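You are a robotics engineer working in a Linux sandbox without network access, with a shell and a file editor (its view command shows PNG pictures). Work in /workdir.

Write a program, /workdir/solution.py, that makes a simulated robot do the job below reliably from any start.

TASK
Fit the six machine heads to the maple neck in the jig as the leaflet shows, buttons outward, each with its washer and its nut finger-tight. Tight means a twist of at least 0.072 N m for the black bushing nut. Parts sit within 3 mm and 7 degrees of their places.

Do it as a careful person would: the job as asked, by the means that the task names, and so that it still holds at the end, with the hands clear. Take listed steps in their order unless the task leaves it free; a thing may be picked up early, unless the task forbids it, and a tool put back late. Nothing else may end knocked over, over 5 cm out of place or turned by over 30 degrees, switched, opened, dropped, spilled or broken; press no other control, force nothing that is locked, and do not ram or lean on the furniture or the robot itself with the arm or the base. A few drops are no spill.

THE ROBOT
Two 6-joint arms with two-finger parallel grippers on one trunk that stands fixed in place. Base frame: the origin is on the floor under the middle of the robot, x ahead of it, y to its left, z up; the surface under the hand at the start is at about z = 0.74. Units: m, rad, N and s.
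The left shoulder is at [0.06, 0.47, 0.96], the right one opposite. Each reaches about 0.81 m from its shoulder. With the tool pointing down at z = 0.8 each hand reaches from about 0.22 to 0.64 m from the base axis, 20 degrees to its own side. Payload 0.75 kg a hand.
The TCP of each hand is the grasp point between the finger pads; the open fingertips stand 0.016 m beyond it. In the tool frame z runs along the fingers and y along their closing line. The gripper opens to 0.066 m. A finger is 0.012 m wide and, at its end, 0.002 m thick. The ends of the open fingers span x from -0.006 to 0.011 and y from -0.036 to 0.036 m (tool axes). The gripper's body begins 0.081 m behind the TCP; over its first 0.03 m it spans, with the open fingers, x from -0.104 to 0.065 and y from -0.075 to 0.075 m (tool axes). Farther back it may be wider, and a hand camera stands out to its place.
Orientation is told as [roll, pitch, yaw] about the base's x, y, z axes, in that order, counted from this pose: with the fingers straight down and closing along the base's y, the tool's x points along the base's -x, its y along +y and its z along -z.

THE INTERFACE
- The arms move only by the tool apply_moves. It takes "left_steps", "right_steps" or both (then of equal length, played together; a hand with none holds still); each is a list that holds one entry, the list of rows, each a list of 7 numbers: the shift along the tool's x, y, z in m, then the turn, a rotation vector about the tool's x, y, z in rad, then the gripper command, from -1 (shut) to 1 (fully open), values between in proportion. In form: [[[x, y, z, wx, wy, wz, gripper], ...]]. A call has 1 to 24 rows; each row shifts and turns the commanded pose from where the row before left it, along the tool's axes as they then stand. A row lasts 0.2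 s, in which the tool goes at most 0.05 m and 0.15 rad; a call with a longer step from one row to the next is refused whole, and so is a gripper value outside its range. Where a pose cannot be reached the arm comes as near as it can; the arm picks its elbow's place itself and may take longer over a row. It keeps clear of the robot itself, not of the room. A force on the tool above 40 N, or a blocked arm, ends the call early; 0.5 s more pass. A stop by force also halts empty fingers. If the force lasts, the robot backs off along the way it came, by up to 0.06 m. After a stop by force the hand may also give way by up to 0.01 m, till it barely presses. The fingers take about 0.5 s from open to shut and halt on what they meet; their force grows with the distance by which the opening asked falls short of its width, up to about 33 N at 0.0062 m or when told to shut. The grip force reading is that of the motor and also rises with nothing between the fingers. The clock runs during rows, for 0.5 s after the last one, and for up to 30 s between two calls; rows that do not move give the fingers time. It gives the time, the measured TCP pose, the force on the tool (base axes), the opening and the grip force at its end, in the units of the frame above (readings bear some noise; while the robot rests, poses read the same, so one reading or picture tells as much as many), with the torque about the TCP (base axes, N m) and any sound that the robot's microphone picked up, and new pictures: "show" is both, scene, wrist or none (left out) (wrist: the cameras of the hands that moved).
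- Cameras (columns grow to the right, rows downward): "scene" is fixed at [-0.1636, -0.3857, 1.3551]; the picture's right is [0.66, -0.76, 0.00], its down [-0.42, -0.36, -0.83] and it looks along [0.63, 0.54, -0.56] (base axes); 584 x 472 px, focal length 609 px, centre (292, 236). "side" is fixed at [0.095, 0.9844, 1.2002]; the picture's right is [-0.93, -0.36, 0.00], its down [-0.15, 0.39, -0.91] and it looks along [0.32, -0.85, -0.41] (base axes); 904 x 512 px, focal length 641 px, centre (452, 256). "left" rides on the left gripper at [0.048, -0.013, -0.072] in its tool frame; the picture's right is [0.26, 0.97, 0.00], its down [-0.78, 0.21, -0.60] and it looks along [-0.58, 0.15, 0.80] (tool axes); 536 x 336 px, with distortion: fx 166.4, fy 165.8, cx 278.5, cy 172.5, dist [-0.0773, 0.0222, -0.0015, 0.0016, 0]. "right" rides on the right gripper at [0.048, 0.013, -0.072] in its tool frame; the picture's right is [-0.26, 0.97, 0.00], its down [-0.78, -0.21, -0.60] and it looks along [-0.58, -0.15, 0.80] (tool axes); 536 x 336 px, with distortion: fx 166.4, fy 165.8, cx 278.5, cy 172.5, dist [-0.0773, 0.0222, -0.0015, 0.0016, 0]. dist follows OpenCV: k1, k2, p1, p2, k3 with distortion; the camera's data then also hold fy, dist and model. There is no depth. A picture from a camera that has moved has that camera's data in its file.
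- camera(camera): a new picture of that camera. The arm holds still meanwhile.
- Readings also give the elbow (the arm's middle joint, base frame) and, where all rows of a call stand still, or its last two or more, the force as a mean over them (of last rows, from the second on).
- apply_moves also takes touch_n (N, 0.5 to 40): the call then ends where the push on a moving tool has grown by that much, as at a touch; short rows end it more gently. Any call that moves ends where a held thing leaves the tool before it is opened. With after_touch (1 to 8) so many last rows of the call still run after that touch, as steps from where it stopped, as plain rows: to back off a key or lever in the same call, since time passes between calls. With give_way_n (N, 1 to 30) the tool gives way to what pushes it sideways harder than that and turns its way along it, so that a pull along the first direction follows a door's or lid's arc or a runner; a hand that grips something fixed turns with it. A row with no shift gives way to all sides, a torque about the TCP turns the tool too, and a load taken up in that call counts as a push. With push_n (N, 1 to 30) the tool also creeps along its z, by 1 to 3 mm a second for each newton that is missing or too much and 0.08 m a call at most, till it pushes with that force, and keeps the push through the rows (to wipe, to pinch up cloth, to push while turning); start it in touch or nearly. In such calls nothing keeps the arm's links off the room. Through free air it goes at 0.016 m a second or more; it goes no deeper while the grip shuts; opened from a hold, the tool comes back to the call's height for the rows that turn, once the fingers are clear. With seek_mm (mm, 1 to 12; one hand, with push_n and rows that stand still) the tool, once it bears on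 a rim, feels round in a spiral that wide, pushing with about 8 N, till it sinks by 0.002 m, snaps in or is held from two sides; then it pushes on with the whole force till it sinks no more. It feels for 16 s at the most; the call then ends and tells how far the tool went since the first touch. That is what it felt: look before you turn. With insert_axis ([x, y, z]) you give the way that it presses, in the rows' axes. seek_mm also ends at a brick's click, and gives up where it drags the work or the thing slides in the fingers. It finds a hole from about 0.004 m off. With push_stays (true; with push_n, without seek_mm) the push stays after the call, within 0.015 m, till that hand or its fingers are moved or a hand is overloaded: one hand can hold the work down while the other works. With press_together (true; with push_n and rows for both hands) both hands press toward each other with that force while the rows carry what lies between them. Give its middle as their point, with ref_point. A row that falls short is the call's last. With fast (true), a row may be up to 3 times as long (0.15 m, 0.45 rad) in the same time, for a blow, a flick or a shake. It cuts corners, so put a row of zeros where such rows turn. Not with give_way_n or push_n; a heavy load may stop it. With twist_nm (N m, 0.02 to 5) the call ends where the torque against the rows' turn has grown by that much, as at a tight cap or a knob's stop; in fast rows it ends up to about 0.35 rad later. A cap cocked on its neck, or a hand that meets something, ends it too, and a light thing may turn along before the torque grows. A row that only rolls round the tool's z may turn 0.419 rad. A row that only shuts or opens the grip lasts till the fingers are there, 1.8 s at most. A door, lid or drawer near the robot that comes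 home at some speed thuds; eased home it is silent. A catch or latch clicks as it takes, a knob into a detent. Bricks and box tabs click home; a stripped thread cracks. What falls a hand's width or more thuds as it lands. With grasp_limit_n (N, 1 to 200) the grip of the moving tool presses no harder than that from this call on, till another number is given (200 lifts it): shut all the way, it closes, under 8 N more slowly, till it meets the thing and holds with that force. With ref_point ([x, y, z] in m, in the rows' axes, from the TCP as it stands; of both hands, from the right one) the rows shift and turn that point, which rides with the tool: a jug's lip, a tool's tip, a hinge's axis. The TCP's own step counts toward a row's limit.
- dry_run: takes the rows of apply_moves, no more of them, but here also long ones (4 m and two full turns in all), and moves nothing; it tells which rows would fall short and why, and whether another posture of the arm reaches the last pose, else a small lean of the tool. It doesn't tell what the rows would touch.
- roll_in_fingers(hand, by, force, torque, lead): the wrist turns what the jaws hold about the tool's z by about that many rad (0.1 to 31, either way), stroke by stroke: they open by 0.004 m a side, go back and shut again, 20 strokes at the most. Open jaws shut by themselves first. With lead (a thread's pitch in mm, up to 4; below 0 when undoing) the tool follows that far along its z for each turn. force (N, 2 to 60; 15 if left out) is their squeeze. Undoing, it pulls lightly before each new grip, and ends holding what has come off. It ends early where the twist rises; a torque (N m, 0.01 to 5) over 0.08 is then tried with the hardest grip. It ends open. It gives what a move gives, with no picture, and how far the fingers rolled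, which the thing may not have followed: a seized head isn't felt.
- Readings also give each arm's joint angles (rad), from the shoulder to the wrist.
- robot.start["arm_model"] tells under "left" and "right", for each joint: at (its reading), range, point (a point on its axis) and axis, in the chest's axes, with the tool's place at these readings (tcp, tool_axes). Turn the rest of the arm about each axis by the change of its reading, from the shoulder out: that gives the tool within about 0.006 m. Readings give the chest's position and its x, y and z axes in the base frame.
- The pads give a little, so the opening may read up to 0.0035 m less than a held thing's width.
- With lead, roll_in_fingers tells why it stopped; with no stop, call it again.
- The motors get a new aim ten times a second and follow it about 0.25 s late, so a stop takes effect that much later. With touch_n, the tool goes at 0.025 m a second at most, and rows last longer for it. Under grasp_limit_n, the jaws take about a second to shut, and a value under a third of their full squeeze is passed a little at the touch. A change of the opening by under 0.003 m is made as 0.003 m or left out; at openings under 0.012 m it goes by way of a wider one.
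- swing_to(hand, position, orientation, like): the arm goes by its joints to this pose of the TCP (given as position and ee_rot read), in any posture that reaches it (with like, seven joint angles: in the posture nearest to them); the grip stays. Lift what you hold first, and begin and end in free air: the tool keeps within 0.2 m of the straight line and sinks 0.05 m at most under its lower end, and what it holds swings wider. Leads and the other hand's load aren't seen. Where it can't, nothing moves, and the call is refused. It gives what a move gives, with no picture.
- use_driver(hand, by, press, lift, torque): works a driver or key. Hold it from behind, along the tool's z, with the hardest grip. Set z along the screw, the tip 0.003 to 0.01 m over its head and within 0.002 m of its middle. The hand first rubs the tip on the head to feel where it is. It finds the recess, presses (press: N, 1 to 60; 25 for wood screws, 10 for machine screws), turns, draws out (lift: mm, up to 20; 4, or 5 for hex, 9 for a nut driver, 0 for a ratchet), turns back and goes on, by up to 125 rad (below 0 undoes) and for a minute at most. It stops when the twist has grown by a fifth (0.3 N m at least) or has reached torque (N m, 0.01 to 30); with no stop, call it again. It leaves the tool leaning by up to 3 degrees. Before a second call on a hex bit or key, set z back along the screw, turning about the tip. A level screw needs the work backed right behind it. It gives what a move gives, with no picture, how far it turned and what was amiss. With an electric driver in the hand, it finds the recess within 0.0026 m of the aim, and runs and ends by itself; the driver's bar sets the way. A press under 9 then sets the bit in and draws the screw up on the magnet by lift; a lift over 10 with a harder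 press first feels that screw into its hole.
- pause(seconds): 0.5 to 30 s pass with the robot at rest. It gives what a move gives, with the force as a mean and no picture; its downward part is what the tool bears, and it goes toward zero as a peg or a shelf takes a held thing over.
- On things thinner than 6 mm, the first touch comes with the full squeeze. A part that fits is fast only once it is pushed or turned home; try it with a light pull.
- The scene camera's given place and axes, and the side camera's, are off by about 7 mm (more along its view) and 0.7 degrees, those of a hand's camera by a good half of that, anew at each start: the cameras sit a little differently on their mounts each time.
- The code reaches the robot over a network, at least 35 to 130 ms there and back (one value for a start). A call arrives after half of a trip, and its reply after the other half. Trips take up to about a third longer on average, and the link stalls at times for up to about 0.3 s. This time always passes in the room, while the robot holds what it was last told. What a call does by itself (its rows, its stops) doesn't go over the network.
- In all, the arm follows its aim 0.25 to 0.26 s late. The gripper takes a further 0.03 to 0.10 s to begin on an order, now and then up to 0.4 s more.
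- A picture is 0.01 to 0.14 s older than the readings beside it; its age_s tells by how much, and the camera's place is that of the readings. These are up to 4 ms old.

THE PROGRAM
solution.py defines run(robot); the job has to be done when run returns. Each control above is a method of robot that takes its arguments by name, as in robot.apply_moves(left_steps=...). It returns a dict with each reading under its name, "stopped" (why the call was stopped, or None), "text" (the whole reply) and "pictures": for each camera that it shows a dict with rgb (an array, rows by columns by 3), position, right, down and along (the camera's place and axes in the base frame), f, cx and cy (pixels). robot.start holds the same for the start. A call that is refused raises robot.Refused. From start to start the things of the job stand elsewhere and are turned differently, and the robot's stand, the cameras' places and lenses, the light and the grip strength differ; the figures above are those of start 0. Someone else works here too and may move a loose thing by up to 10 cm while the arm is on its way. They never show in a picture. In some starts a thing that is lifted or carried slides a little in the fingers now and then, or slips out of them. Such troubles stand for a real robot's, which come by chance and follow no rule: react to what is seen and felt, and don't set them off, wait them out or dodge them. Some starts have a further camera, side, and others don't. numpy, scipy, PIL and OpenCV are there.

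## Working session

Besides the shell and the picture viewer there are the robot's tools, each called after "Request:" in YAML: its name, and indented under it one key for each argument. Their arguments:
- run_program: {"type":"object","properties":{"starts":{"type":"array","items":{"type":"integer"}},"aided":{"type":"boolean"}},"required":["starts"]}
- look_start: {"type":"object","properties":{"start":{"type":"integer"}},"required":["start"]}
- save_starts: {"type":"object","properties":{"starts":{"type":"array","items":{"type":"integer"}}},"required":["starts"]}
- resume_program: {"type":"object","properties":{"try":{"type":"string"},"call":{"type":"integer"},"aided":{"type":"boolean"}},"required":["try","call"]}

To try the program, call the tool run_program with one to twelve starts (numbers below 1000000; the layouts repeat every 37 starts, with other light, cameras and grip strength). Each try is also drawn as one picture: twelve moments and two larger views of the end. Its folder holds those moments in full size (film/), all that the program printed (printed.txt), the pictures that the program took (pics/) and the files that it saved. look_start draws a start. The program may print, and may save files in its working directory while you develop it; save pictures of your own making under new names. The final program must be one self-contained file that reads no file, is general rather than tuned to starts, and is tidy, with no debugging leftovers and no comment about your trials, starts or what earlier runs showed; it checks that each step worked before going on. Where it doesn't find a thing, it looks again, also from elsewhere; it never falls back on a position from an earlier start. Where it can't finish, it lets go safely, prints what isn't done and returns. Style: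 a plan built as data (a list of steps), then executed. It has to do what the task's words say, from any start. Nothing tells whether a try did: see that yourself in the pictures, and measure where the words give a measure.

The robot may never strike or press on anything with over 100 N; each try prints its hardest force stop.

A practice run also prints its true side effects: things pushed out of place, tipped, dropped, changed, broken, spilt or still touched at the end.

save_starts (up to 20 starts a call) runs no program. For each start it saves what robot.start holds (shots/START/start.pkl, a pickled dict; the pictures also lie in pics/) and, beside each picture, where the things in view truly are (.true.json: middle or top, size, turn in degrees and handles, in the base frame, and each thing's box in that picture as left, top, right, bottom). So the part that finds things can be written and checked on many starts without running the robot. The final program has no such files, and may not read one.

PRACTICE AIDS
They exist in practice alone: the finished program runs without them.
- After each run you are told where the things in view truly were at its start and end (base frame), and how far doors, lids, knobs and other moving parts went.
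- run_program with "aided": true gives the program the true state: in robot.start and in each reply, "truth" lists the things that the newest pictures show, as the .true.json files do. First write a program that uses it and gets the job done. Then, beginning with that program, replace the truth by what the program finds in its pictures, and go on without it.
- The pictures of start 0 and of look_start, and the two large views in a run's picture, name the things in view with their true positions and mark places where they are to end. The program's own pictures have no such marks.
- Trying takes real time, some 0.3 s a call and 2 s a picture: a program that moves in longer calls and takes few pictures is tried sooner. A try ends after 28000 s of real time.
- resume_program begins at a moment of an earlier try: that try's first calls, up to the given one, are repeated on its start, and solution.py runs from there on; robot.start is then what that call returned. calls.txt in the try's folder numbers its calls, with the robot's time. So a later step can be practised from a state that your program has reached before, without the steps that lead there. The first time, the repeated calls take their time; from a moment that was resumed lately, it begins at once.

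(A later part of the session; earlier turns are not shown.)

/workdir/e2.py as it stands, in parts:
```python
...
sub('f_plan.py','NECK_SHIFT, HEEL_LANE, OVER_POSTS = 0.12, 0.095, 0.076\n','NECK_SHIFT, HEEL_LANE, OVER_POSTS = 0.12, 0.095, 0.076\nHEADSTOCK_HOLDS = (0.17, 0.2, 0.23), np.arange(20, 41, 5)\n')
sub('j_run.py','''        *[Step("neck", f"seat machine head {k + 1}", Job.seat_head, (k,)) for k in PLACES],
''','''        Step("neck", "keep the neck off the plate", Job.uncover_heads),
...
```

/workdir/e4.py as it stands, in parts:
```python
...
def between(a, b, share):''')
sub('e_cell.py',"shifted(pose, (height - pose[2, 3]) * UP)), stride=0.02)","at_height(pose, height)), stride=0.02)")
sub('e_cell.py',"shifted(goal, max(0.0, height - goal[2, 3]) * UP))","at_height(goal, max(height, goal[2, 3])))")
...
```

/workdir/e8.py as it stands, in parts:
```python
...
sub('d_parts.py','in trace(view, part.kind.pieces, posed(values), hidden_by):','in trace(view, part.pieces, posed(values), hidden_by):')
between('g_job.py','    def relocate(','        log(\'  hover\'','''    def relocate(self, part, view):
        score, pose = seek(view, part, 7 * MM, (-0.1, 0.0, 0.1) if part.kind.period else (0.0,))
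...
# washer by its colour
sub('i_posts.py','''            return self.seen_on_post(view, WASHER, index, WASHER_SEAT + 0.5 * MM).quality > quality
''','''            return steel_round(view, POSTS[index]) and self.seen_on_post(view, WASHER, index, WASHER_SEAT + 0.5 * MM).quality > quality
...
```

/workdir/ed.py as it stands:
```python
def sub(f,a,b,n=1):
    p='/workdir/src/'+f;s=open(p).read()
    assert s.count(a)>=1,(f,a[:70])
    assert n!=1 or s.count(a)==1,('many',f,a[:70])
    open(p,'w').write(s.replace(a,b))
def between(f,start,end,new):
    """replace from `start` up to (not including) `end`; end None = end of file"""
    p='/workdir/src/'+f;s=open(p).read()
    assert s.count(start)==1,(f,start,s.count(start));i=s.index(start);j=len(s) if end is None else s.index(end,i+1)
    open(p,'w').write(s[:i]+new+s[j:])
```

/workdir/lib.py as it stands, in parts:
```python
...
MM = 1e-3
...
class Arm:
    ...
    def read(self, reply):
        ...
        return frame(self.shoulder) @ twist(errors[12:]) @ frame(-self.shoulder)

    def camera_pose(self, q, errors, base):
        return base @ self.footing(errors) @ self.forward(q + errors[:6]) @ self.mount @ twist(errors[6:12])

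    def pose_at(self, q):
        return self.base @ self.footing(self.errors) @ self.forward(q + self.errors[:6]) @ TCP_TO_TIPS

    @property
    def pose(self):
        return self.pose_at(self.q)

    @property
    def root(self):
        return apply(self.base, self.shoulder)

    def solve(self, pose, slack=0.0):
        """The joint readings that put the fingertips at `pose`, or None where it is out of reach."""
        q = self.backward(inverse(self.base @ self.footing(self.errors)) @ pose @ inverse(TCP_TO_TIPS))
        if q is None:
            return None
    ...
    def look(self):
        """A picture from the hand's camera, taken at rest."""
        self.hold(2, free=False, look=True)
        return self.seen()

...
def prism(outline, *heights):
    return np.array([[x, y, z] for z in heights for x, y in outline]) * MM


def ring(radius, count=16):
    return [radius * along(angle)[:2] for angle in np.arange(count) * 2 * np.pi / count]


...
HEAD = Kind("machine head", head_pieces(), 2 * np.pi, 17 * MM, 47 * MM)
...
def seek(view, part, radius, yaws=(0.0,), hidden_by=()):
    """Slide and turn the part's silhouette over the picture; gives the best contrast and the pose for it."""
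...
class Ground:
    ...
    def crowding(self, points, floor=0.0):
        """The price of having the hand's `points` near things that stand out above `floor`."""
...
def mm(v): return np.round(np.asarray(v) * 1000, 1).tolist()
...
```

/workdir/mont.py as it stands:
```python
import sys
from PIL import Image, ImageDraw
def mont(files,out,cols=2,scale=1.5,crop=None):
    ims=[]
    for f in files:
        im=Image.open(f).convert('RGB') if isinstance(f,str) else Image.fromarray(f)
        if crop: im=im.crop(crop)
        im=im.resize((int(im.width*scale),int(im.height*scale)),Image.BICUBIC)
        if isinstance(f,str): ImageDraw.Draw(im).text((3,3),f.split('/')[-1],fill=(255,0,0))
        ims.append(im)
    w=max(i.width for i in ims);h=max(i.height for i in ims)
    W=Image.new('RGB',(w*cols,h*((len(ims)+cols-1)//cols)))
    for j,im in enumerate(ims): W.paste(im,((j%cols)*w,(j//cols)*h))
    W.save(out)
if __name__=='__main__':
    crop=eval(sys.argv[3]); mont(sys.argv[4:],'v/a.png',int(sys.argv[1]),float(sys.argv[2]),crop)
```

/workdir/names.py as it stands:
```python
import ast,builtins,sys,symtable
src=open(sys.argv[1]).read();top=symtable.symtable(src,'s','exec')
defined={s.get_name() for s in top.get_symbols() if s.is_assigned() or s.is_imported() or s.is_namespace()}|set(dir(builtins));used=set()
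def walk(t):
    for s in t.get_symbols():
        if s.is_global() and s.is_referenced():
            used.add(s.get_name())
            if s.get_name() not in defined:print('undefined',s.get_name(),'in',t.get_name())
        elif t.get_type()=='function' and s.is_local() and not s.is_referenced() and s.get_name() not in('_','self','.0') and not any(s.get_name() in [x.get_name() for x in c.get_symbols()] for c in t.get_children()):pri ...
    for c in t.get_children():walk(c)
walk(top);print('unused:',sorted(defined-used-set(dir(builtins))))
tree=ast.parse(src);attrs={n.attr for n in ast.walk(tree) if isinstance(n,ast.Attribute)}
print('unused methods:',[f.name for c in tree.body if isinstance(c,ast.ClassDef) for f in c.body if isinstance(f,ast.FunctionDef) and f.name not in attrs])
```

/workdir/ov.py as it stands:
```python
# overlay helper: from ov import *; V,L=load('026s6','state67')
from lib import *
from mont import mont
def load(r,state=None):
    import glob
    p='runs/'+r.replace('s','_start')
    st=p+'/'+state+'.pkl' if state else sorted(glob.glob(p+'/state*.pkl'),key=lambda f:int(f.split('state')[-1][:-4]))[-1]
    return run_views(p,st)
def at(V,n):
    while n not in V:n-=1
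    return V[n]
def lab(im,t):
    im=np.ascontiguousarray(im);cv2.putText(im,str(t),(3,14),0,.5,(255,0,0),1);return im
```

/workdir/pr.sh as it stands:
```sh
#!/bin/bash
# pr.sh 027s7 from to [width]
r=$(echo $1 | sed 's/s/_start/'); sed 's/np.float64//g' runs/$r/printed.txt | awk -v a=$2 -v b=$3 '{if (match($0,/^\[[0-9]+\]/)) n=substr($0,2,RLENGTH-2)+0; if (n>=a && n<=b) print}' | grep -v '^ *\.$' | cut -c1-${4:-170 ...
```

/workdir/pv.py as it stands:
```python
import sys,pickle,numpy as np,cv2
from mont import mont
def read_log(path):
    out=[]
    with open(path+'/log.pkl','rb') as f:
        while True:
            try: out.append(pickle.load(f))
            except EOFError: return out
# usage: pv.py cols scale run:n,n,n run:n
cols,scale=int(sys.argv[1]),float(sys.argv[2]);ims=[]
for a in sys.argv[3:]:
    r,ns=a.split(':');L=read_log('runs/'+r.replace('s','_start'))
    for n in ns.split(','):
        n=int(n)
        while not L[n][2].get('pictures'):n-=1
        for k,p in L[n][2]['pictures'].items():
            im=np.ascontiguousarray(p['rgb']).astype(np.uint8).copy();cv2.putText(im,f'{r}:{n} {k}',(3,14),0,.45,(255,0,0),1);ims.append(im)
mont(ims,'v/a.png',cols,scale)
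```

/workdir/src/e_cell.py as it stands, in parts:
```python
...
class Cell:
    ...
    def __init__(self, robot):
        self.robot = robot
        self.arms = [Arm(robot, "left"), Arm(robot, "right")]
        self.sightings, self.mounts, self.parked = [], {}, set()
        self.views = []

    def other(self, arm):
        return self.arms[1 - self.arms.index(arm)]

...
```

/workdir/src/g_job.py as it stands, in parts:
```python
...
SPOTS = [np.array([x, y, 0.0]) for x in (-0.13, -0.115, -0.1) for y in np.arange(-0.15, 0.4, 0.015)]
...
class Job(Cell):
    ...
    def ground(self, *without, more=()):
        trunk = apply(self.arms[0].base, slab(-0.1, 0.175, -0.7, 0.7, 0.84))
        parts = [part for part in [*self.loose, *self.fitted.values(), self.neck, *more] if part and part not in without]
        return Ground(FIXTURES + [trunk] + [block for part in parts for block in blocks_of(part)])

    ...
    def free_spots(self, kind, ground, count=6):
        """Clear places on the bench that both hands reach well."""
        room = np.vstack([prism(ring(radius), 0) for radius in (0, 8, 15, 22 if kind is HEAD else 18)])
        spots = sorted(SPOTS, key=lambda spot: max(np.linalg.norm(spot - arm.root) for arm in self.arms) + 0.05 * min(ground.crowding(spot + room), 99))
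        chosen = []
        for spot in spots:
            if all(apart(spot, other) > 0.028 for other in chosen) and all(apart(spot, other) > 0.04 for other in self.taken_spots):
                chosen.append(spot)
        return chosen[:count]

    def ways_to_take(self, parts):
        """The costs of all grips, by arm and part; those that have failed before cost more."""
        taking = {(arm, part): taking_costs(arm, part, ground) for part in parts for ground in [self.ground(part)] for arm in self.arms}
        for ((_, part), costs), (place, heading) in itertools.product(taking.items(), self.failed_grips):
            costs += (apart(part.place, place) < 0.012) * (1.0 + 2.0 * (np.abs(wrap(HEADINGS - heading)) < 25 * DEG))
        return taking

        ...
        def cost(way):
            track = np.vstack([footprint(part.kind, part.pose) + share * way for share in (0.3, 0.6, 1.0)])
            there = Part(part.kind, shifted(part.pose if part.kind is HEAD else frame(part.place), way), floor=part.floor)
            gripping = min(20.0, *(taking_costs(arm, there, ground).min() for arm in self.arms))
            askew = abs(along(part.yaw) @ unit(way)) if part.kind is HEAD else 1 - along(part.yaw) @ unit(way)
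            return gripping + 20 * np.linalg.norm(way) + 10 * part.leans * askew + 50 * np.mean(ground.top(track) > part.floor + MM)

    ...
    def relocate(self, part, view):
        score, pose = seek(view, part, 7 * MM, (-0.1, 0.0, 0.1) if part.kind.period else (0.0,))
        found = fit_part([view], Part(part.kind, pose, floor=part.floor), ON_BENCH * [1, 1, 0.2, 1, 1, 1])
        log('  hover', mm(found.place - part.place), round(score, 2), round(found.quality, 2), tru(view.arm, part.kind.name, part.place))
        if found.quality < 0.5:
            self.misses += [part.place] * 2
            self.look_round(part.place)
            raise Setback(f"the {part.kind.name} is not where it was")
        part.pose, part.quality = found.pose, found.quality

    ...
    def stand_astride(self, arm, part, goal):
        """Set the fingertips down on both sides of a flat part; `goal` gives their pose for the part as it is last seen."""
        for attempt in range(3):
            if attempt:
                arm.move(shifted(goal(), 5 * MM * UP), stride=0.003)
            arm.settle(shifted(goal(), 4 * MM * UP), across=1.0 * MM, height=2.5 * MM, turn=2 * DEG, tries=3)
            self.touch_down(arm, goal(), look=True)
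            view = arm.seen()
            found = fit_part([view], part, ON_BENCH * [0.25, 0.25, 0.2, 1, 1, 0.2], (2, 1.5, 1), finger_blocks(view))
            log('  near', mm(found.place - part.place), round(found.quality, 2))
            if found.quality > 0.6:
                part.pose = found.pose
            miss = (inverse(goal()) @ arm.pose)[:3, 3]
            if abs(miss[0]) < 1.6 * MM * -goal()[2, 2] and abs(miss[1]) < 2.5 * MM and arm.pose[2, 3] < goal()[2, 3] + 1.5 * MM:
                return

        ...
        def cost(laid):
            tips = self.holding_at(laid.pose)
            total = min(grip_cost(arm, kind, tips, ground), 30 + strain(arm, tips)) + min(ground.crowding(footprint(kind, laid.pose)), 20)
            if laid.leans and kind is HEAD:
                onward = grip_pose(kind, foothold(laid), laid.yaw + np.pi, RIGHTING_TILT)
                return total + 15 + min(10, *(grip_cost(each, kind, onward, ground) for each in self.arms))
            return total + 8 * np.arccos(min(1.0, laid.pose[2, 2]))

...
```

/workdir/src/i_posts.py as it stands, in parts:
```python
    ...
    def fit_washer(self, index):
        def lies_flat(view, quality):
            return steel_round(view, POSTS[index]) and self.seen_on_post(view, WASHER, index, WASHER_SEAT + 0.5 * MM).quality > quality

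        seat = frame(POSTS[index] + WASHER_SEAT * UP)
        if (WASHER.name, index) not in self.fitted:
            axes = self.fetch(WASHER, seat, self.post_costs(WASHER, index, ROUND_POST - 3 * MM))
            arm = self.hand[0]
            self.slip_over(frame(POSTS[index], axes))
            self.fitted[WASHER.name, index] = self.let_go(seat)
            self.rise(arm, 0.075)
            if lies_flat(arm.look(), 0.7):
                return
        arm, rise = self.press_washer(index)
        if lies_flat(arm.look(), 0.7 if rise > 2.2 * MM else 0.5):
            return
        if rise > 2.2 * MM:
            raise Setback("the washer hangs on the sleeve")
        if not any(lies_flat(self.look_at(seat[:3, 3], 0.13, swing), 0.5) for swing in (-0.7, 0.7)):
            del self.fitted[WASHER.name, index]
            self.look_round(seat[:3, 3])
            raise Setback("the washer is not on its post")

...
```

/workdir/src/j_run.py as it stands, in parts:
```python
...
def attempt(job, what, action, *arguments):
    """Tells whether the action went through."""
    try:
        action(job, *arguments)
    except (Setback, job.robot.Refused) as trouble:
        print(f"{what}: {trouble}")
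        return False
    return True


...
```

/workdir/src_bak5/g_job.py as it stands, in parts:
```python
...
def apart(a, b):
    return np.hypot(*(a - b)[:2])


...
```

Request:
resume_program:
  try: "031_start39"
  call: 356
  aided: true

```text
start 39: the program ran to its end; ended at 886 s after 45 calls; force stops 0; side effects: none; picture: runs/034_start39/film.png
truly, at the start (base frame, m): maple guitar neck middle [0.598, 0.178, 0.753], turned -89.0 degrees; black machine head middle [0.285, 0.391, 0.763], turned -6.0 degrees; steel washer middle [0.338, 0.177, 0.741], turned 75.0 degrees; black machine head middle [0.375, 0.625, 0.763], turned -148.0 degrees; steel washer middle [0.342, 0.084, 0.741], turned 83.0 degrees; black machine head middle [0.317, 0.455, 0.763], turned 75.0 degrees; steel washer middle [0.363, 0.003, 0.741], turned 75.0 degrees; black machine head middle [0.371, 0.34, 0.763], turned -37.0 degrees; steel washer middle [0.358, -0.053, 0.741], turned 88.0 degrees; black machine head middle [0.346, 0.521, 0.763], turned 160.0 degrees; steel washer middle [0.356, 0.045, 0.741], turned 110.0 degrees; black machine head middle [0.309, 0.269, 0.763], turned -36.0 degrees; steel washer middle [0.349, -0.096, 0.741], turned 95.0 degrees; black bushing nut middle [0.323, 0.216, 0.743], turned -80.0 degrees; black bushing nut middle [0.379, 0.246, 0.743], turned -150.0 degrees; black bushing nut middle [0.398, 0.067, 0.743], turned 45.0 degrees
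truly, at the end (base frame, m): maple guitar neck middle [0.461, 0.243, 0.778], turned -90.0 degrees; black machine head middle [0.424, 0.005, 0.775], turned 89.0 degrees; steel washer middle [0.338, 0.177, 0.741], turned 75.0 degrees; black machine head middle [0.5, -0.037, 0.775], turned -89.0 degrees; steel washer middle [0.342, 0.084, 0.741], turned 83.0 degrees; black machine head middle [0.499, 0.005, 0.775], turned -90.0 degrees; steel washer middle [0.363, 0.003, 0.741], turned 75.0 degrees; black machine head middle [0.499, 0.047, 0.775], turned -90.0 degrees; steel washer middle [0.358, -0.053, 0.741], turned 88.0 degrees; black machine head middle [0.424, 0.047, 0.775], turned 90.0 degrees; steel washer middle [0.356, 0.045, 0.741], turned 110.0 degrees; black machine head middle [0.425, -0.038, 0.775], turned 90.0 degrees; steel washer middle [0.484, -0.037, 0.785], turned 109.0 degrees; black bushing nut middle [0.323, 0.216, 0.743], turned -80.0 degrees; black bushing nut middle [0.379, 0.246, 0.743], turned -150.0 degrees; black bushing nut middle [0.334, 0.019, 0.743], turned 164.0 degrees
[0] == fit washer 1 806 real 0
[9]    swoop 4 [1.3, 1.4, 8.8] [-0.6 -0.8]
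[12]   touch [-1.4, -1.6, -0.7] [-0.5  1.  -1.1]
[13]   touch [-1.3, -1.3, -1.0] [ 0.1 -6.3 -4.2]
[13]   pressed 6 45 [-1.3, -1.3, -1.0] [ 0.1 -6.3 -4.2] ([4.6, -31.5, 40.3], 68.0, 0)
[16]   steel 17 21 1.02
[18]   steel 17 21 1.0
[20]   steel 17 21 0.98
[23] looked round [22.0, -42.0, 38.0] [0, 0, 0] [('sher', [0.3, -37.6, 39.8], np.float64(1.0), '')]
fit washer 1: the washer is not on its post
[23] == recover 850 real 32
[23] == fit washer 1 850 real 32
[23] carry washer 0.8 right 6 352 53 [0.3, -37.6, 39.8] [22.0, -42.0, 38.0]
[24]   hover [-0.7, 0.4, 0.0] 0.57 0.71 ([4.6, -31.5, 40.3], 68.0, 0)
[31]   touch [-1.1, 0.5, 1.2] [ 0.2 -5.4 -3.9]
[31]   near [-0.1, 0.1, -0.0] 0.81
[32]   gripped 15.8 [1.2, -0.3, 1.6] [-0.2, -0.6, 0.0]
[34]   in hand [2.0, -0.2, 0.0] [-0. -2.  0.] 0.83 15.8 [24.5, -40.0, 77.0] ([28.6, -34.4, 79.3], 112.0, 1)
[35]    swoop 0 [1.2, 1.5, 7.8] [-0.3 -0. ]
[36]   over [-1.4, -0.7, 56.0] [-0.2 -1.3 -0.8] ([24.6, -37.4, 58.3], 112.0, 1)
[42]   centred [-0.4, 0.4, 53.9] [-0.4 -1.1  0.2] 15.8 ([25.6, -36.4, 56.3], 112.0, 2)
[45]   steel 17 21 1.69
[45]   on post washer [1.0, 0.5, 38.6] 15 0.75 ([26.6, -36.4, 45.3], 109.0, 28)
[]
```

```bash
cd /workdir && cat > t108.py <<'E'
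import glob,re
rows=[]
for p in sorted(glob.glob('runs/029_start*')+glob.glob('runs/03[014]_start*')):
    prev=''
    for l in open(p+'/printed.txt',errors='ignore'):
        m=re.match(r'\[(\d+)\]\s+on post washer \[(.*?)\] \S+ (\S+) \(\[(.*?)\], (\S+), (\S+)\)',l)
        if m:rows.append((float(m[3]),float(m[4].split(',')[2]),int(m[6]),p[5:],m[1],m[2],'pressed' in prev))
        prev=l
hang=[r for r in rows if r[1]>42.5 or r[2]>8];flat=[r for r in rows if r not in hang]
print(len(flat),sorted(r[0] for r in flat)[:60])
for r in sorted(hang,reverse=True):print(r)
E
python3 t108.py; cat t100.py | head -40
```

```text
127 [0.52, 0.54, 0.65, 0.68, 0.68, 0.68, 0.69, 0.69, 0.7, 0.7, 0.71, 0.71, 0.72, 0.73, 0.74, 0.74, 0.76, 0.76, 0.76, 0.77, 0.77, 0.77, 0.78, 0.78, 0.78, 0.78, 0.79, 0.8, 0.81, 0.81, 0.81, 0.81, 0.81, 0.81, 0.81, 0.81, 0.81, 0.82, 0.82, 0.82, 0.82, 0.82, 0.83, 0.83, 0.84, 0.84, 0.84, 0.85, 0.85, 0.85, 0.85, 0.85, 0.85, 0.86, 0.86, 0.86, 0.86, 0.86, 0.87, 0.87]
(0.96, 44.2, 32, '030_start35', '424', '1.0, 0.4, 38.6', False)
(0.93, 44.8, 27, '031_start67', '519', '0.8, 0.4, 38.6', False)
(0.81, 45.2, 31, '031_start47', '405', '1.5, -1.3, 38.7', False)
(0.81, 44.4, 154, '031_start60', '684', '1.3, 0.6, 38.8', False)
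(0.79, 45.4, 32, '031_start60', '627', '1.5, 0.2, 38.7', False)
(0.79, 45.3, 33, '031_start39', '496', '0.8, -0.9, 38.6', False)
(0.78, 44.2, 31, '030_start35', '480', '1.0, 0.4, 38.6', False)
(0.77, 44.9, 33, '031_start43', '620', '1.2, 1.0, 38.7', False)
(0.76, 44.7, 33, '030_start31', '483', '1.1, -0.9, 38.7', False)
(0.76, 44.2, 154, '030_start17', '524', '0.9, 0.3, 38.6', False)
(0.75, 45.3, 28, '034_start39', '45', '1.0, 0.5, 38.6', False)
(0.75, 43.6, 30, '030_start11', '591', '1.6, -0.9, 38.7', False)
(0.69, 44.3, 32, '030_start7', '499', '1.2, -0.0, 38.6', False)
(0.68, 45.2, 29, '030_start29', '502', '1.0, -0.9, 38.6', False)
(0.64, 45.2, 28, '030_start29', '461', '-0.6, -0.2, 38.4', False)
(0.64, 44.8, 31, '031_start54', '395', '0.7, 0.1, 38.5', False)
(0.64, 44.3, 36, '030_start36', '490', '0.9, 0.7, 38.7', False)
(0.64, 43.2, 26, '030_start35', '362', '1.0, -0.1, 38.5', False)
(0.62, 44.3, 30, '030_start36', '405', '1.3, -0.5, 38.7', False)
(0.6, 45.1, 36, '031_start63', '429', '0.5, 0.2, 38.5', False)
(0.52, 45.1, 33, '031_start63', '484', '-0.0, 0.7, 38.5', False)
(0.52, 44.2, 28, '030_start17', '673', '1.1, 0.1, 38.7', False)
(0.5, 44.8, 29, '031_start67', '424', '1.0, 0.7, 38.6', False)
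(0.5, 44.7, 33, '030_start33', '505', '1.1, -0.9, 38.6', False)
(0.46, 45.1, 31, '031_start63', '519', '0.2, 0.9, 38.6', False)
(0.44, 45.0, 36, '031_start46', '486', '0.5, -0.0, 38.5', False)
(0.44, 44.7, 30, '030_start21', '498', '1.3, -0.4, 38.6', False)
(0.44, 44.1, 36, '031_start69', '453', '0.2, -0.6, 38.5', False)
(0.41, 45.2, 32, '031_start47', '468', '1.0, -1.1, 38.6', False)
(0.41, 45.0, 31, '031_start46', '448', '-0.7, 0.4, 38.4', False)
(0.41, 39.2, 180, '030_start17', '495', '-0.3, 0.2, 38.5', False)
(0.4, 43.6, 34, '030_start11', '433', '-0.1, -0.4, 38.5', False)
(0.39, 44.3, 36, '030_start36', '450', '0.7, -0.0, 38.6', False)
(0.36, 45.3, 35, '031_start39', '524', '0.5, -0.8, 38.6', False)
(0.35, 39.2, 180, '030_start17', '492', '-0.6, -0.2, 38.4', False)
(0.34, 39.2, 180, '030_start17', '490', '0.1, -0.6, 38.5', True)
(0.33, 43.6, 36, '030_start11', '478', '-0.4, -0.4, 38.5', False)
(0.29, 44.2, 26, '030_start17', '642', '-0.8, 0.3, 38.4', False)
(0.24, 44.9, 30, '031_start43', '540', '-0.4, 0.2, 38.5', False)
(0.23, 45.0, 36, '031_start46', '401', '0.4, 0.0, 38.5', False)
(0.0, 44.3, 31, '030_start7', '665', '0.0, 0.0, 38.5', False)
# washer-on-post features on logged views: positives and bare posts
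from ov import *
import glob,re,multiprocessing as mp
def states(p):
    S=sorted((int(f.split('state')[-1][:-4]),f) for f in glob.glob(p+'/state*.pkl'))
    return [(n,pickle.load(open(f,'rb'))) for n,f in S]
def work(p):
    r=p[5:].replace('_start','s');S=states(p)
    txt=open(p+'/printed.txt',errors='ignore').read()
    ns=sorted({int(m.group(1)) for m in re.finditer(r'\[(\d+)\]   on post washer',txt)})
    if not ns:return []
    V,L=load(r);out=[]
    for n in ns:
        v=at(V,n);before=[d for k,d in S if k<n][-1]['fitted'];after=[d for k,d in S if k>=n][0]['fitted']
        rep=L[n][2];T=[apply(v.arm.base,np.array(t['centre'])+(.0007,.0045,.0003)) for t in things(rep) if 'washer' in t['name']]
        tilts=[t['tilt'] for t in things(rep) if 'washer' in t['name']]
        cur=min(range(6),key=lambda k:apart(POSTS[k],v.tips[:3,3]))
        for k in range(6):
            near=[(t,ti) for t,ti in zip(T,tilts) if apart(t,POSTS[k])<.010 and t[2]>.035]
            state='bare' if not near else 'flat' if near[0][0][2]<.0415 and near[0][1]<4 else 'hang'
            state=state if near or ('washer',k) not in after or (r=='031s39' and k==0) else 'unknown'
            out.append(dict(run=r,n=n,k=k,cur=k==cur,state=state,view=dump_view(v) if k==0 else None))
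    return out
if __name__=='__main__':
    with mp.Pool(4) as P:R=sum(P.map(work,sorted(glob.glob('runs/03[01]_start*'))),[])
    pickle.dump(R,open('v/washers.pkl','wb'));print(Counter((x['cur'],x['state']) for x in R))
```

```bash
cd /workdir && cat t79.py; python3 pv.py 1 2 034s39:45
```

```text
# zoom round a place in several calls: t79.py run x y z half n,n,n
from ov import *
r=sys.argv[1];P=np.array([float(x) for x in sys.argv[2:5]])*MM;half=float(sys.argv[5])*MM
V,L=load(r);ims=[]
for n in [int(x) for x in sys.argv[6].split(',')]:
    if n not in V:continue
    v=V[n];c=v.project(P[None])[0];s=max(12,int(half*166/np.linalg.norm(v.pose[:3,3]-P)))
    rgb=L[n][2]['pictures'][v.arm.side]['rgb'];M=np.array([[130/s,0,130-c[0]*130/s],[0,130/s,130-c[1]*130/s]])
    ims.append(lab(cv2.warpAffine(np.ascontiguousarray(rgb),M,(260,260),flags=cv2.INTER_CUBIC),f'{n} {mm(v.pose[:3,3]-P)}'))
cols=min(4,len(ims))
while len(ims)%cols:ims.append(ims[0]*0)
cv2.imwrite('v/a.png',np.vstack([np.hstack(ims[i:i+cols]) for i in range(0,len(ims),cols)])[...,::-1])
```

```bash
cd /workdir && for x in "031s60 404 432" "031s63 447 462" "031s67 438 455" "031s69 332 345"; do ./pr.sh $x 170 | cut -c1-190; echo; done
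```

```text
[404]   hover [-0.2, 0.0, 0.0] 0.95 1.0 ([-100.7, -33.2, 1.4], 66.0, 0)
[410]   touch [-0.8, -1.6, 0.4] [ 0.6 -4.5 -3. ]
[410]   near [0.2, -0.1, 0.0] 0.94
[411]   gripped 15.8 [3.5, 0.8, 0.9] [3.8, 4.2, 1.4]
fit washer 1: the right arm was stopped: stopped in row 3 (right hand): the held thing left the tool; the commanded pose is now the measured one
[412] == recover 964 real 963
[413] LOST washer [-90.3, -39.2, 31.0] ([-96.7, -33.3, 1.4], 59.0, 0)
[416] looked round [-90.3, -39.2, 31.0] [0, 0, 0] [('nut', [-121.4, 22.3, -0.5], (1.0), ''), ('nut', [-135.6, -130.9, -0.0], (1.0), ''), ('nut', [-113.8, -87.2, -0.3], (1
[416] == fit washer 1 972 real 984
[416] carry washer 1.3 right 18 22 30 [-91.0, -35.3, -0.4] [22.0, -42.0, 38.0]
[417]   hover [3.0, 6.0, 0.0] 0.1 0.0 ([-117.4, -10.0, 1.4], 58.0, 0)
[420] looked round [-91.0, -35.3, -0.4] [0, 0, 0] [('nut', [-121.4, 22.2, -0.3], (1.0), ''), ('nut', [-135.7, -130.9, -0.0], (1.0), ''), ('nut', [-114.2, -87.2, -0.0], (1
fit washer 1: the washer is not where it was
[420] == recover 990 real 1027
[420] == fit washer 1 990 real 1027
[420] carry washer 1.3 right 18 52 0 [-111.6, -12.8, -0.4] [22.0, -42.0, 38.0]
[421]   hover [0.3, -0.1, 0.0] 0.96 1.0 ([-117.4, -10.0, 1.4], 58.0, 0)
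[428]   touch [0.7, -0.2, 0.4] [-0.2 -4.4 -2. ]
[428]   near [0.1, -0.2, -0.0] 0.88
[429]   gripped 15.8 [5.4, 0.5, 0.3] [5.5, 1.6, 0.8]

[451]   touch [-0.1, -0.4, 0.1] [ 0.5 -7.2 -4.1]
[451]   near [0.1, 0.1, -0.0] 0.98
[452]   gripped 15.6 [4.5, -0.0, 0.2] [5.7, 2.8, -0.3]
fit washer 5: the right arm was stopped: stopped in row 3 (right hand): the held thing left the tool; the commanded pose is now the measured one
[453] == recover 903 real 857
[454] LOST washer [-123.2, 137.1, 28.5] ([-120.1, 138.0, 1.1], 44.0, 0)
[460] looked round [-123.2, 137.1, 28.5] [0, 0, 0] [('nut', [-86.2, 34.4, -0.2], (1.0), ''), ('sher', [-123.5, 135.2, -0.7], (1.0), '')]
[460] == fit washer 5 922 real 894
[460] carry washer 1.3 right 18 68 0 [-123.5, 135.2, -0.7] [-22.0, 0.0, 38.0]

[442]   touch [-0.5, -0.8, -0.4] [-0.2 -5.7 -3.8]
[442]   near [0.2, -0.6, -0.0] 1.0
[443]   gripped 15.8 [1.5, -0.5, -0.0] [0.9, 2.5, -1.7]
fit washer 3: the right arm was stopped: stopped in row 3 (right hand): the held thing left the tool; the commanded pose is now the measured one
[444] == recover 1008 real 953
[445] LOST washer [-101.9, 126.8, 30.4] ([-100.8, 127.8, 0.8], 82.0, 0)
[449] looked round [-101.9, 126.8, 30.4] [0, 1, 0] [('nut', [-76.7, 168.6, -0.1], (1.0), ''), ('nut', [-150.4, 209.2, 0.0], (1.0), ''), ('sher', [-100.8, 26.2, -0.7], (1.
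[449] == fit washer 3 1023 real 971
[449] carry washer 0.4 right 6 52 15 [-100.8, 26.2, -0.7] [22.0, 42.0, 38.0]
[452]   hover [-0.1, 0.3, 0.0] 0.98 1.0 ([-99.4, 29.8, 0.8], 78.0, 0)

[335]   touch [-0.1, 0.7, 0.1] [-0.  -5.7 -1.9]
[335]   near [0.1, 0.1, -0.0] 0.98
[336]   gripped 16.0 [1.4, -0.1, 0.5] [1.2, 1.5, 0.1]
fit washer 2: the left arm was stopped: stopped in row 1 (left hand): the held thing left the tool; the commanded pose is now the measured one
[338] == recover 758 real 636
[339] LOST washer [-122.9, -99.3, 32.9] ([-129.2, -97.8, 0.1], 55.0, 0)
```

```bash
cd /workdir && python3 - <<'E'
from ed import *
sub('i_posts.py','''            if lies_flat(arm.look(), 0.7):
                return
        arm, rise''','''            if lies_flat(arm.look(), 0.82):
                return
        arm, rise''')
between('g_job.py','''        room = np.vstack([prism(ring(radius), 0) for radius in (0, 8''','    def ways_to_take','''        def cost(spot):
            taken = any(apart(spot, other) < 0.04 for other in self.taken_spots)
            return max(np.linalg.norm(spot - arm.root) for arm in self.arms) + 0.05 * min(ground.crowding(spot + room), 99) + 2.0 * taken

        room, chosen = np.vstack([prism(ring(radius), 0) for radius in (0, 8, 15, 22 if kind is HEAD else 18)]), []
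        for spot in sorted(SPOTS, key=cost):
            if all(apart(spot, other) > 0.028 for other in chosen) and (cost(spot) < 2.0 or not chosen):
                chosen.append(spot)
        return chosen[:count]

''')
sub('g_job.py','''        score, pose = seek(view, part, 7 * MM''','''        _, pose = seek(view, part, 7 * MM''')
sub('g_job.py','''mm(found.place - part.place), round(score, 2), round(found.quality, 2)''','''mm(found.place - part.place), round(found.quality, 2)''')
sub('j_run.py','''    except (Setback, job.robot.Refused) as trouble:
        print(f"{what}: {trouble}")
        return False
    return True''','''    except (Setback, job.robot.Refused, ValueError) as trouble:
        print(f"{job.time:5.0f} s  {what}: {trouble}")
        return False
    print(f"{job.time:5.0f} s  {what}: done")
    return True''')
sub('e_cell.py','''    def other(self, arm):''','''    @property
    def time(self):
        return max(arm.reply["t"] for arm in self.arms)

    def other(self, arm):''')
sub('e_cell.py','''        self.sightings, self.mounts, self.parked = [], {}, set()
        self.views = []
''','''        self.views, self.sightings, self.mounts, self.parked = [], [], {}, set()
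''')
E
cat > tidy.py <<'E'
"""src/*.py without the dev lines -> tidy_solution.py"""
import glob,re
text=''.join(open(f).read() for f in sorted(glob.glob('/workdir/src/*.py')))
keep=[l for l in text.split('\n') if not re.match(r'\s*(log\(|dump_views\(|where = lambda|miss2? = mm\(|sunk\(\)$)',l)]
text='\n'.join(keep)
text=re.sub(r'\n+(# ---+ [^\n]*)\n+(?=def |class |@)',r'\n\n\n\1\n\n',text)
text=re.sub(r'\n+(# ---+ [^\n]*)\n+',r'\n\n\n\1\n\n',text)
text=re.sub(r'(?m)^# -+ (.*)$',lambda m:'# '+'-'*(107-len(m[1]))+' '+m[1],text)
open('/workdir/tidy_solution.py','w').write(text.rstrip('\n')+'\n')
E
python3 tidy.py && python3 -m py_compile tidy_solution.py && wc tidy_solution.py && python3 names.py tidy_solution.py | grep -v "in top"; grep -nE '\b(log|tru|mm|dump_views|ROBOT)\(' tidy_solution.py; awk '{print length}' tidy_solution.py | sort -n | awk '{a[NR]=$1} END{print a[NR], a[NR-10], a[NR-30], a[NR-60], a[NR-120]}'; python3 -m pyflakes tidy_solution.py 2>&1 | head; awk 'length>140{print FILENAME":"FNR": "length}' tidy_solution.py | wc -l
```

```text
  2301  15449 122830 tidy_solution.py
unused local radius spiral
unused local grip rows
unused local drop swoop
unused local lead swoop
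unused local side finger_corners
unused local side clear
unused local base misses
unused local errors misses
unused local outline prism
unused local radius ring
unused local x0 rounded
unused local x1 rounded
unused local half rounded
unused local cover outlines
unused local pose misses
unused local flat around
unused local height sight_line
unused local ray sight_line
unused local spread best_of
unused local place upright_poses
unused local mark upright_poses
unused local views identify
unused local kind identify
unused local middle tumbled
unused local pose showing
unused local view finger_blocks
unused local radius circles
unused local hidden_by neck_outlines
unused local top spot_neck
unused local y0 slab
unused local y1 slab
unused local top slab
unused local kind grip_costs
unused local ground grip_costs
unused local tilt grip_costs
unused local costs stroke_costs
unused local nut sweep
unused local without ground
unused local upright lacking
unused local aside survey
unused local shift survey
unused local costs ways_to_take
unused local target relays
unused local there relays
unused local held put_aside
unused local arm sight_seat
unused local swing check_heads
unused local ground seat_head
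unused local kind post_costs
unused local index post_costs
unused local height post_costs
unused local ground post_costs
unused local view seen_on_post
unused local shaft seen_on_post
unused local spread seen_on_post
unused local turn press_washer
unused local costs start_nut
unused local clear tighten_nut
unused local grazing tighten_nut
unused: ['run']
unused methods: []
1025:    flats = [np.where(view.from_above(view.clear, xs, ys, top), np.log(view.from_above(view.tones["maple"], xs, ys, top) + 1), np.nan) for view in views]
165 151 138 132 122
python3.13: No module named pyflakes
28
```

```bash
cd /workdir && awk 'length>140 && $0 !~ /^ *(log\(|where = lambda)/ {print FILENAME":"FNR":"$0}' src/*.py
```

```text
src/b_arm.py:241:        lead = np.where(step != 0, step + droop + friction * np.sign(step), np.clip(self.lead, droop - 0.5 * friction, droop + 0.5 * friction))
src/c_view.py:39:        return {"black": red + 2 * np.maximum(0, red - 1.12 * blue), "white": blue, "steel": blue / red, "maple": (red + green) / 2, "mirror": colours}
src/d_parts.py:219:    parts = [confirm(views, Part(part.kind, pose, floor=part.floor), spread) for score, pose, views, part in sought[:1 + len(guesses) // 12] if score > 0.3]
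src/d_parts.py:271:            if (ground.props if kind is WASHER else ground.bears)(place) and not taken and (seen_by := untried("tumbled " + kind.name, place, 6)):
src/d_parts.py:287:        if not any(covers(other, part.place) or other.kind is part.kind is HEAD and covers(other, apply(part.pose, BUTTON)) for other in kept):
src/d_partsneck.py:11:            + [Piece(prism([[x, y + more] for x in (-27, 27) for more in (0, 47.2)], 0, 28)) for y in np.arange(99, 560, 47.2)], 2 * np.pi, 0.33, 28 * MM)
src/d_partsneck.py:60:    flats = [np.where(view.from_above(view.clear, xs, ys, top), np.log(view.from_above(view.tones["maple"], xs, ys, top) + 1), np.nan) for view in views]
src/d_partsneck.py:65:            _, score, _, (j, i) = cv2.minMaxLoc(cv2.matchTemplate(flat + np.indices(flat.shape).sum(0).astype(np.float32) % 2 * 0.05, pattern, cv2.TM_CCOEFF_NORMED))
src/f_plan.py:38:        return (place[:2] > BENCH_CORNER).all() and self.top(place + prism(ring(3, 6), 0)).min() - MM < place[2] < self.top(place, 1)[0] + MM
src/f_plan.py:68:GRIPS = {HEAD.name: Grip(24 * MM, 7.8 * MM, 200, 17 * MM), WASHER.name: Grip(27 * MM, 16.2 * MM, 12, 0.0), NUT.name: Grip(25 * MM, 13.3 * MM, 20, 0.0)}
src/f_plan.py:103:    costs = np.array([[grip_cost(arm, kind, grip_pose(kind, place, heading, tilt), ground, max(0.0, place[2])) for heading in HEADINGS] for tilt in TILTS])
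src/f_plan.py:129:Carry.__doc__ = "Take `part` with `arm` at this `tilt` and `heading`, `turn` the hand about the vertical and put the part at the place `target`."
src/f_plan.py:153:        return max(strain(arm, end) + min(ground.crowding(apply(end, hand_points(0.0)), RAIL_TOP), 10) for end in (pose, shifted(pose, way)))
src/g_job.py:9:    frame(2 * MM * UP + 1.5 * MM * along(way), rot(-lean * along(way + np.pi / 2))) for way in np.arange(8) * np.pi / 4 for lean in (0.15, 0.25)]
src/g_job.py:10:SURVEY = [(-0.13, 0.6), (-0.13, 0.44), (0.05, 0.4), (-0.13, 0.28), (0.05, 0.18), (-0.13, 0.12), (-0.13, -0.02), (-0.13, -0.14), (0.06, -0.12)]
src/g_job.py:11:LOOKS_ROUND = [[(0.0, 0.0, -0.5), (0.0, 0.0, 0.5)], [(0.0, -0.07, 0.0), (0.0, 0.07, 0.0), (-0.06, 0.0, 0.0)], [(0.06, 0.0, -1.0), (0.0, 0.0, 1.1)]]
src/g_job.py:137:        while (tumbled_ones := [part for part in self.loose if part.kind is kind and part.leans]) and self.count("ease", len(self.fitted)) <= 6:
src/g_job.py:142:        options += [best_carry(arm, part, costs, target, leaving[arm]) for (arm, part), costs in taking.items() if kind is not HEAD or not part.floor]
src/g_job.py:252:            turn = wrap(part.yaw - carry.heading, np.pi if part.leans else kind.period) if part.leans or kind is NUT else (kind is HEAD) * wrap(part.yaw - yaw)
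src/g_job.py:424:        seen = fit_part([view], Part(HEAD_ON_PLATE, view.tips @ held), np.r_[[0.4 * MM] * 3, [0.01] * 3], (2, 1.5, 1), hidden_by=finger_blocks(view))
src/g_job.py:462:            quality = fit_part(views, Part(model, seat), np.r_[0.4 * MM, 0.4 * MM, 0.1 * MM, 0.003, 0.003, 0.02], (2, 1.5, 1), hidden_by=others).quality
src/g_job.py:469:            head = best_of([(views, Part(HEAD_ON_PLATE, seat @ way)) for way in MISSEATED], np.r_[2 * MM, 2 * MM, MM, 0.04, 0.04, 0.1], 6 * MM)
src/h_neck.py:33:        seen = fit_part([view], self.neck, np.r_[5 * MM, 5 * MM, 2 * MM, 0.002, 0.002, 0.01], (8, 6, 4, 3, 2), axes=self.neck.pose[:3, :3], trace=neck_outlines)
src/h_neck.py:120:            seen = fit_part([view], Part(NECK, shifted(guess, [x, y, 0])), spread, (5, 4, 3, 2, 1.5), trace=functools.partial(neck_outlines, reach=0.15))
src/h_neck.py:156:                arm.move(*[shifted(pose @ hold, radius * along(t) - 2 * MM * UP) for t in np.linspace(0, 4 * np.pi, 20)], pose @ hold, free=False)
src/h_neck.py:175:            hold = best_hold(arm, self.ground(neck), (0.4, 0.44, 0.48), np.arange(0, 41, 8), [(neck.pose, 0.0, False), (straight, 0.0, False)])
src/i_posts.py:29:        tries = [fit_part([view], Part(kind, frame(POSTS[index] + height * UP, rot_z(yaw))), spread, (2, 1.5, 1), hidden_by=shaft * (kind is WASHER))
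src/i_posts.py:38:        costs = {arm: costs + (turn > 1) * 0.8 * np.abs(wrap(HEADINGS - 2.0 * turn)) for arm, costs in self.post_costs(NUT, index, TURNING_HEIGHT).items()}
```

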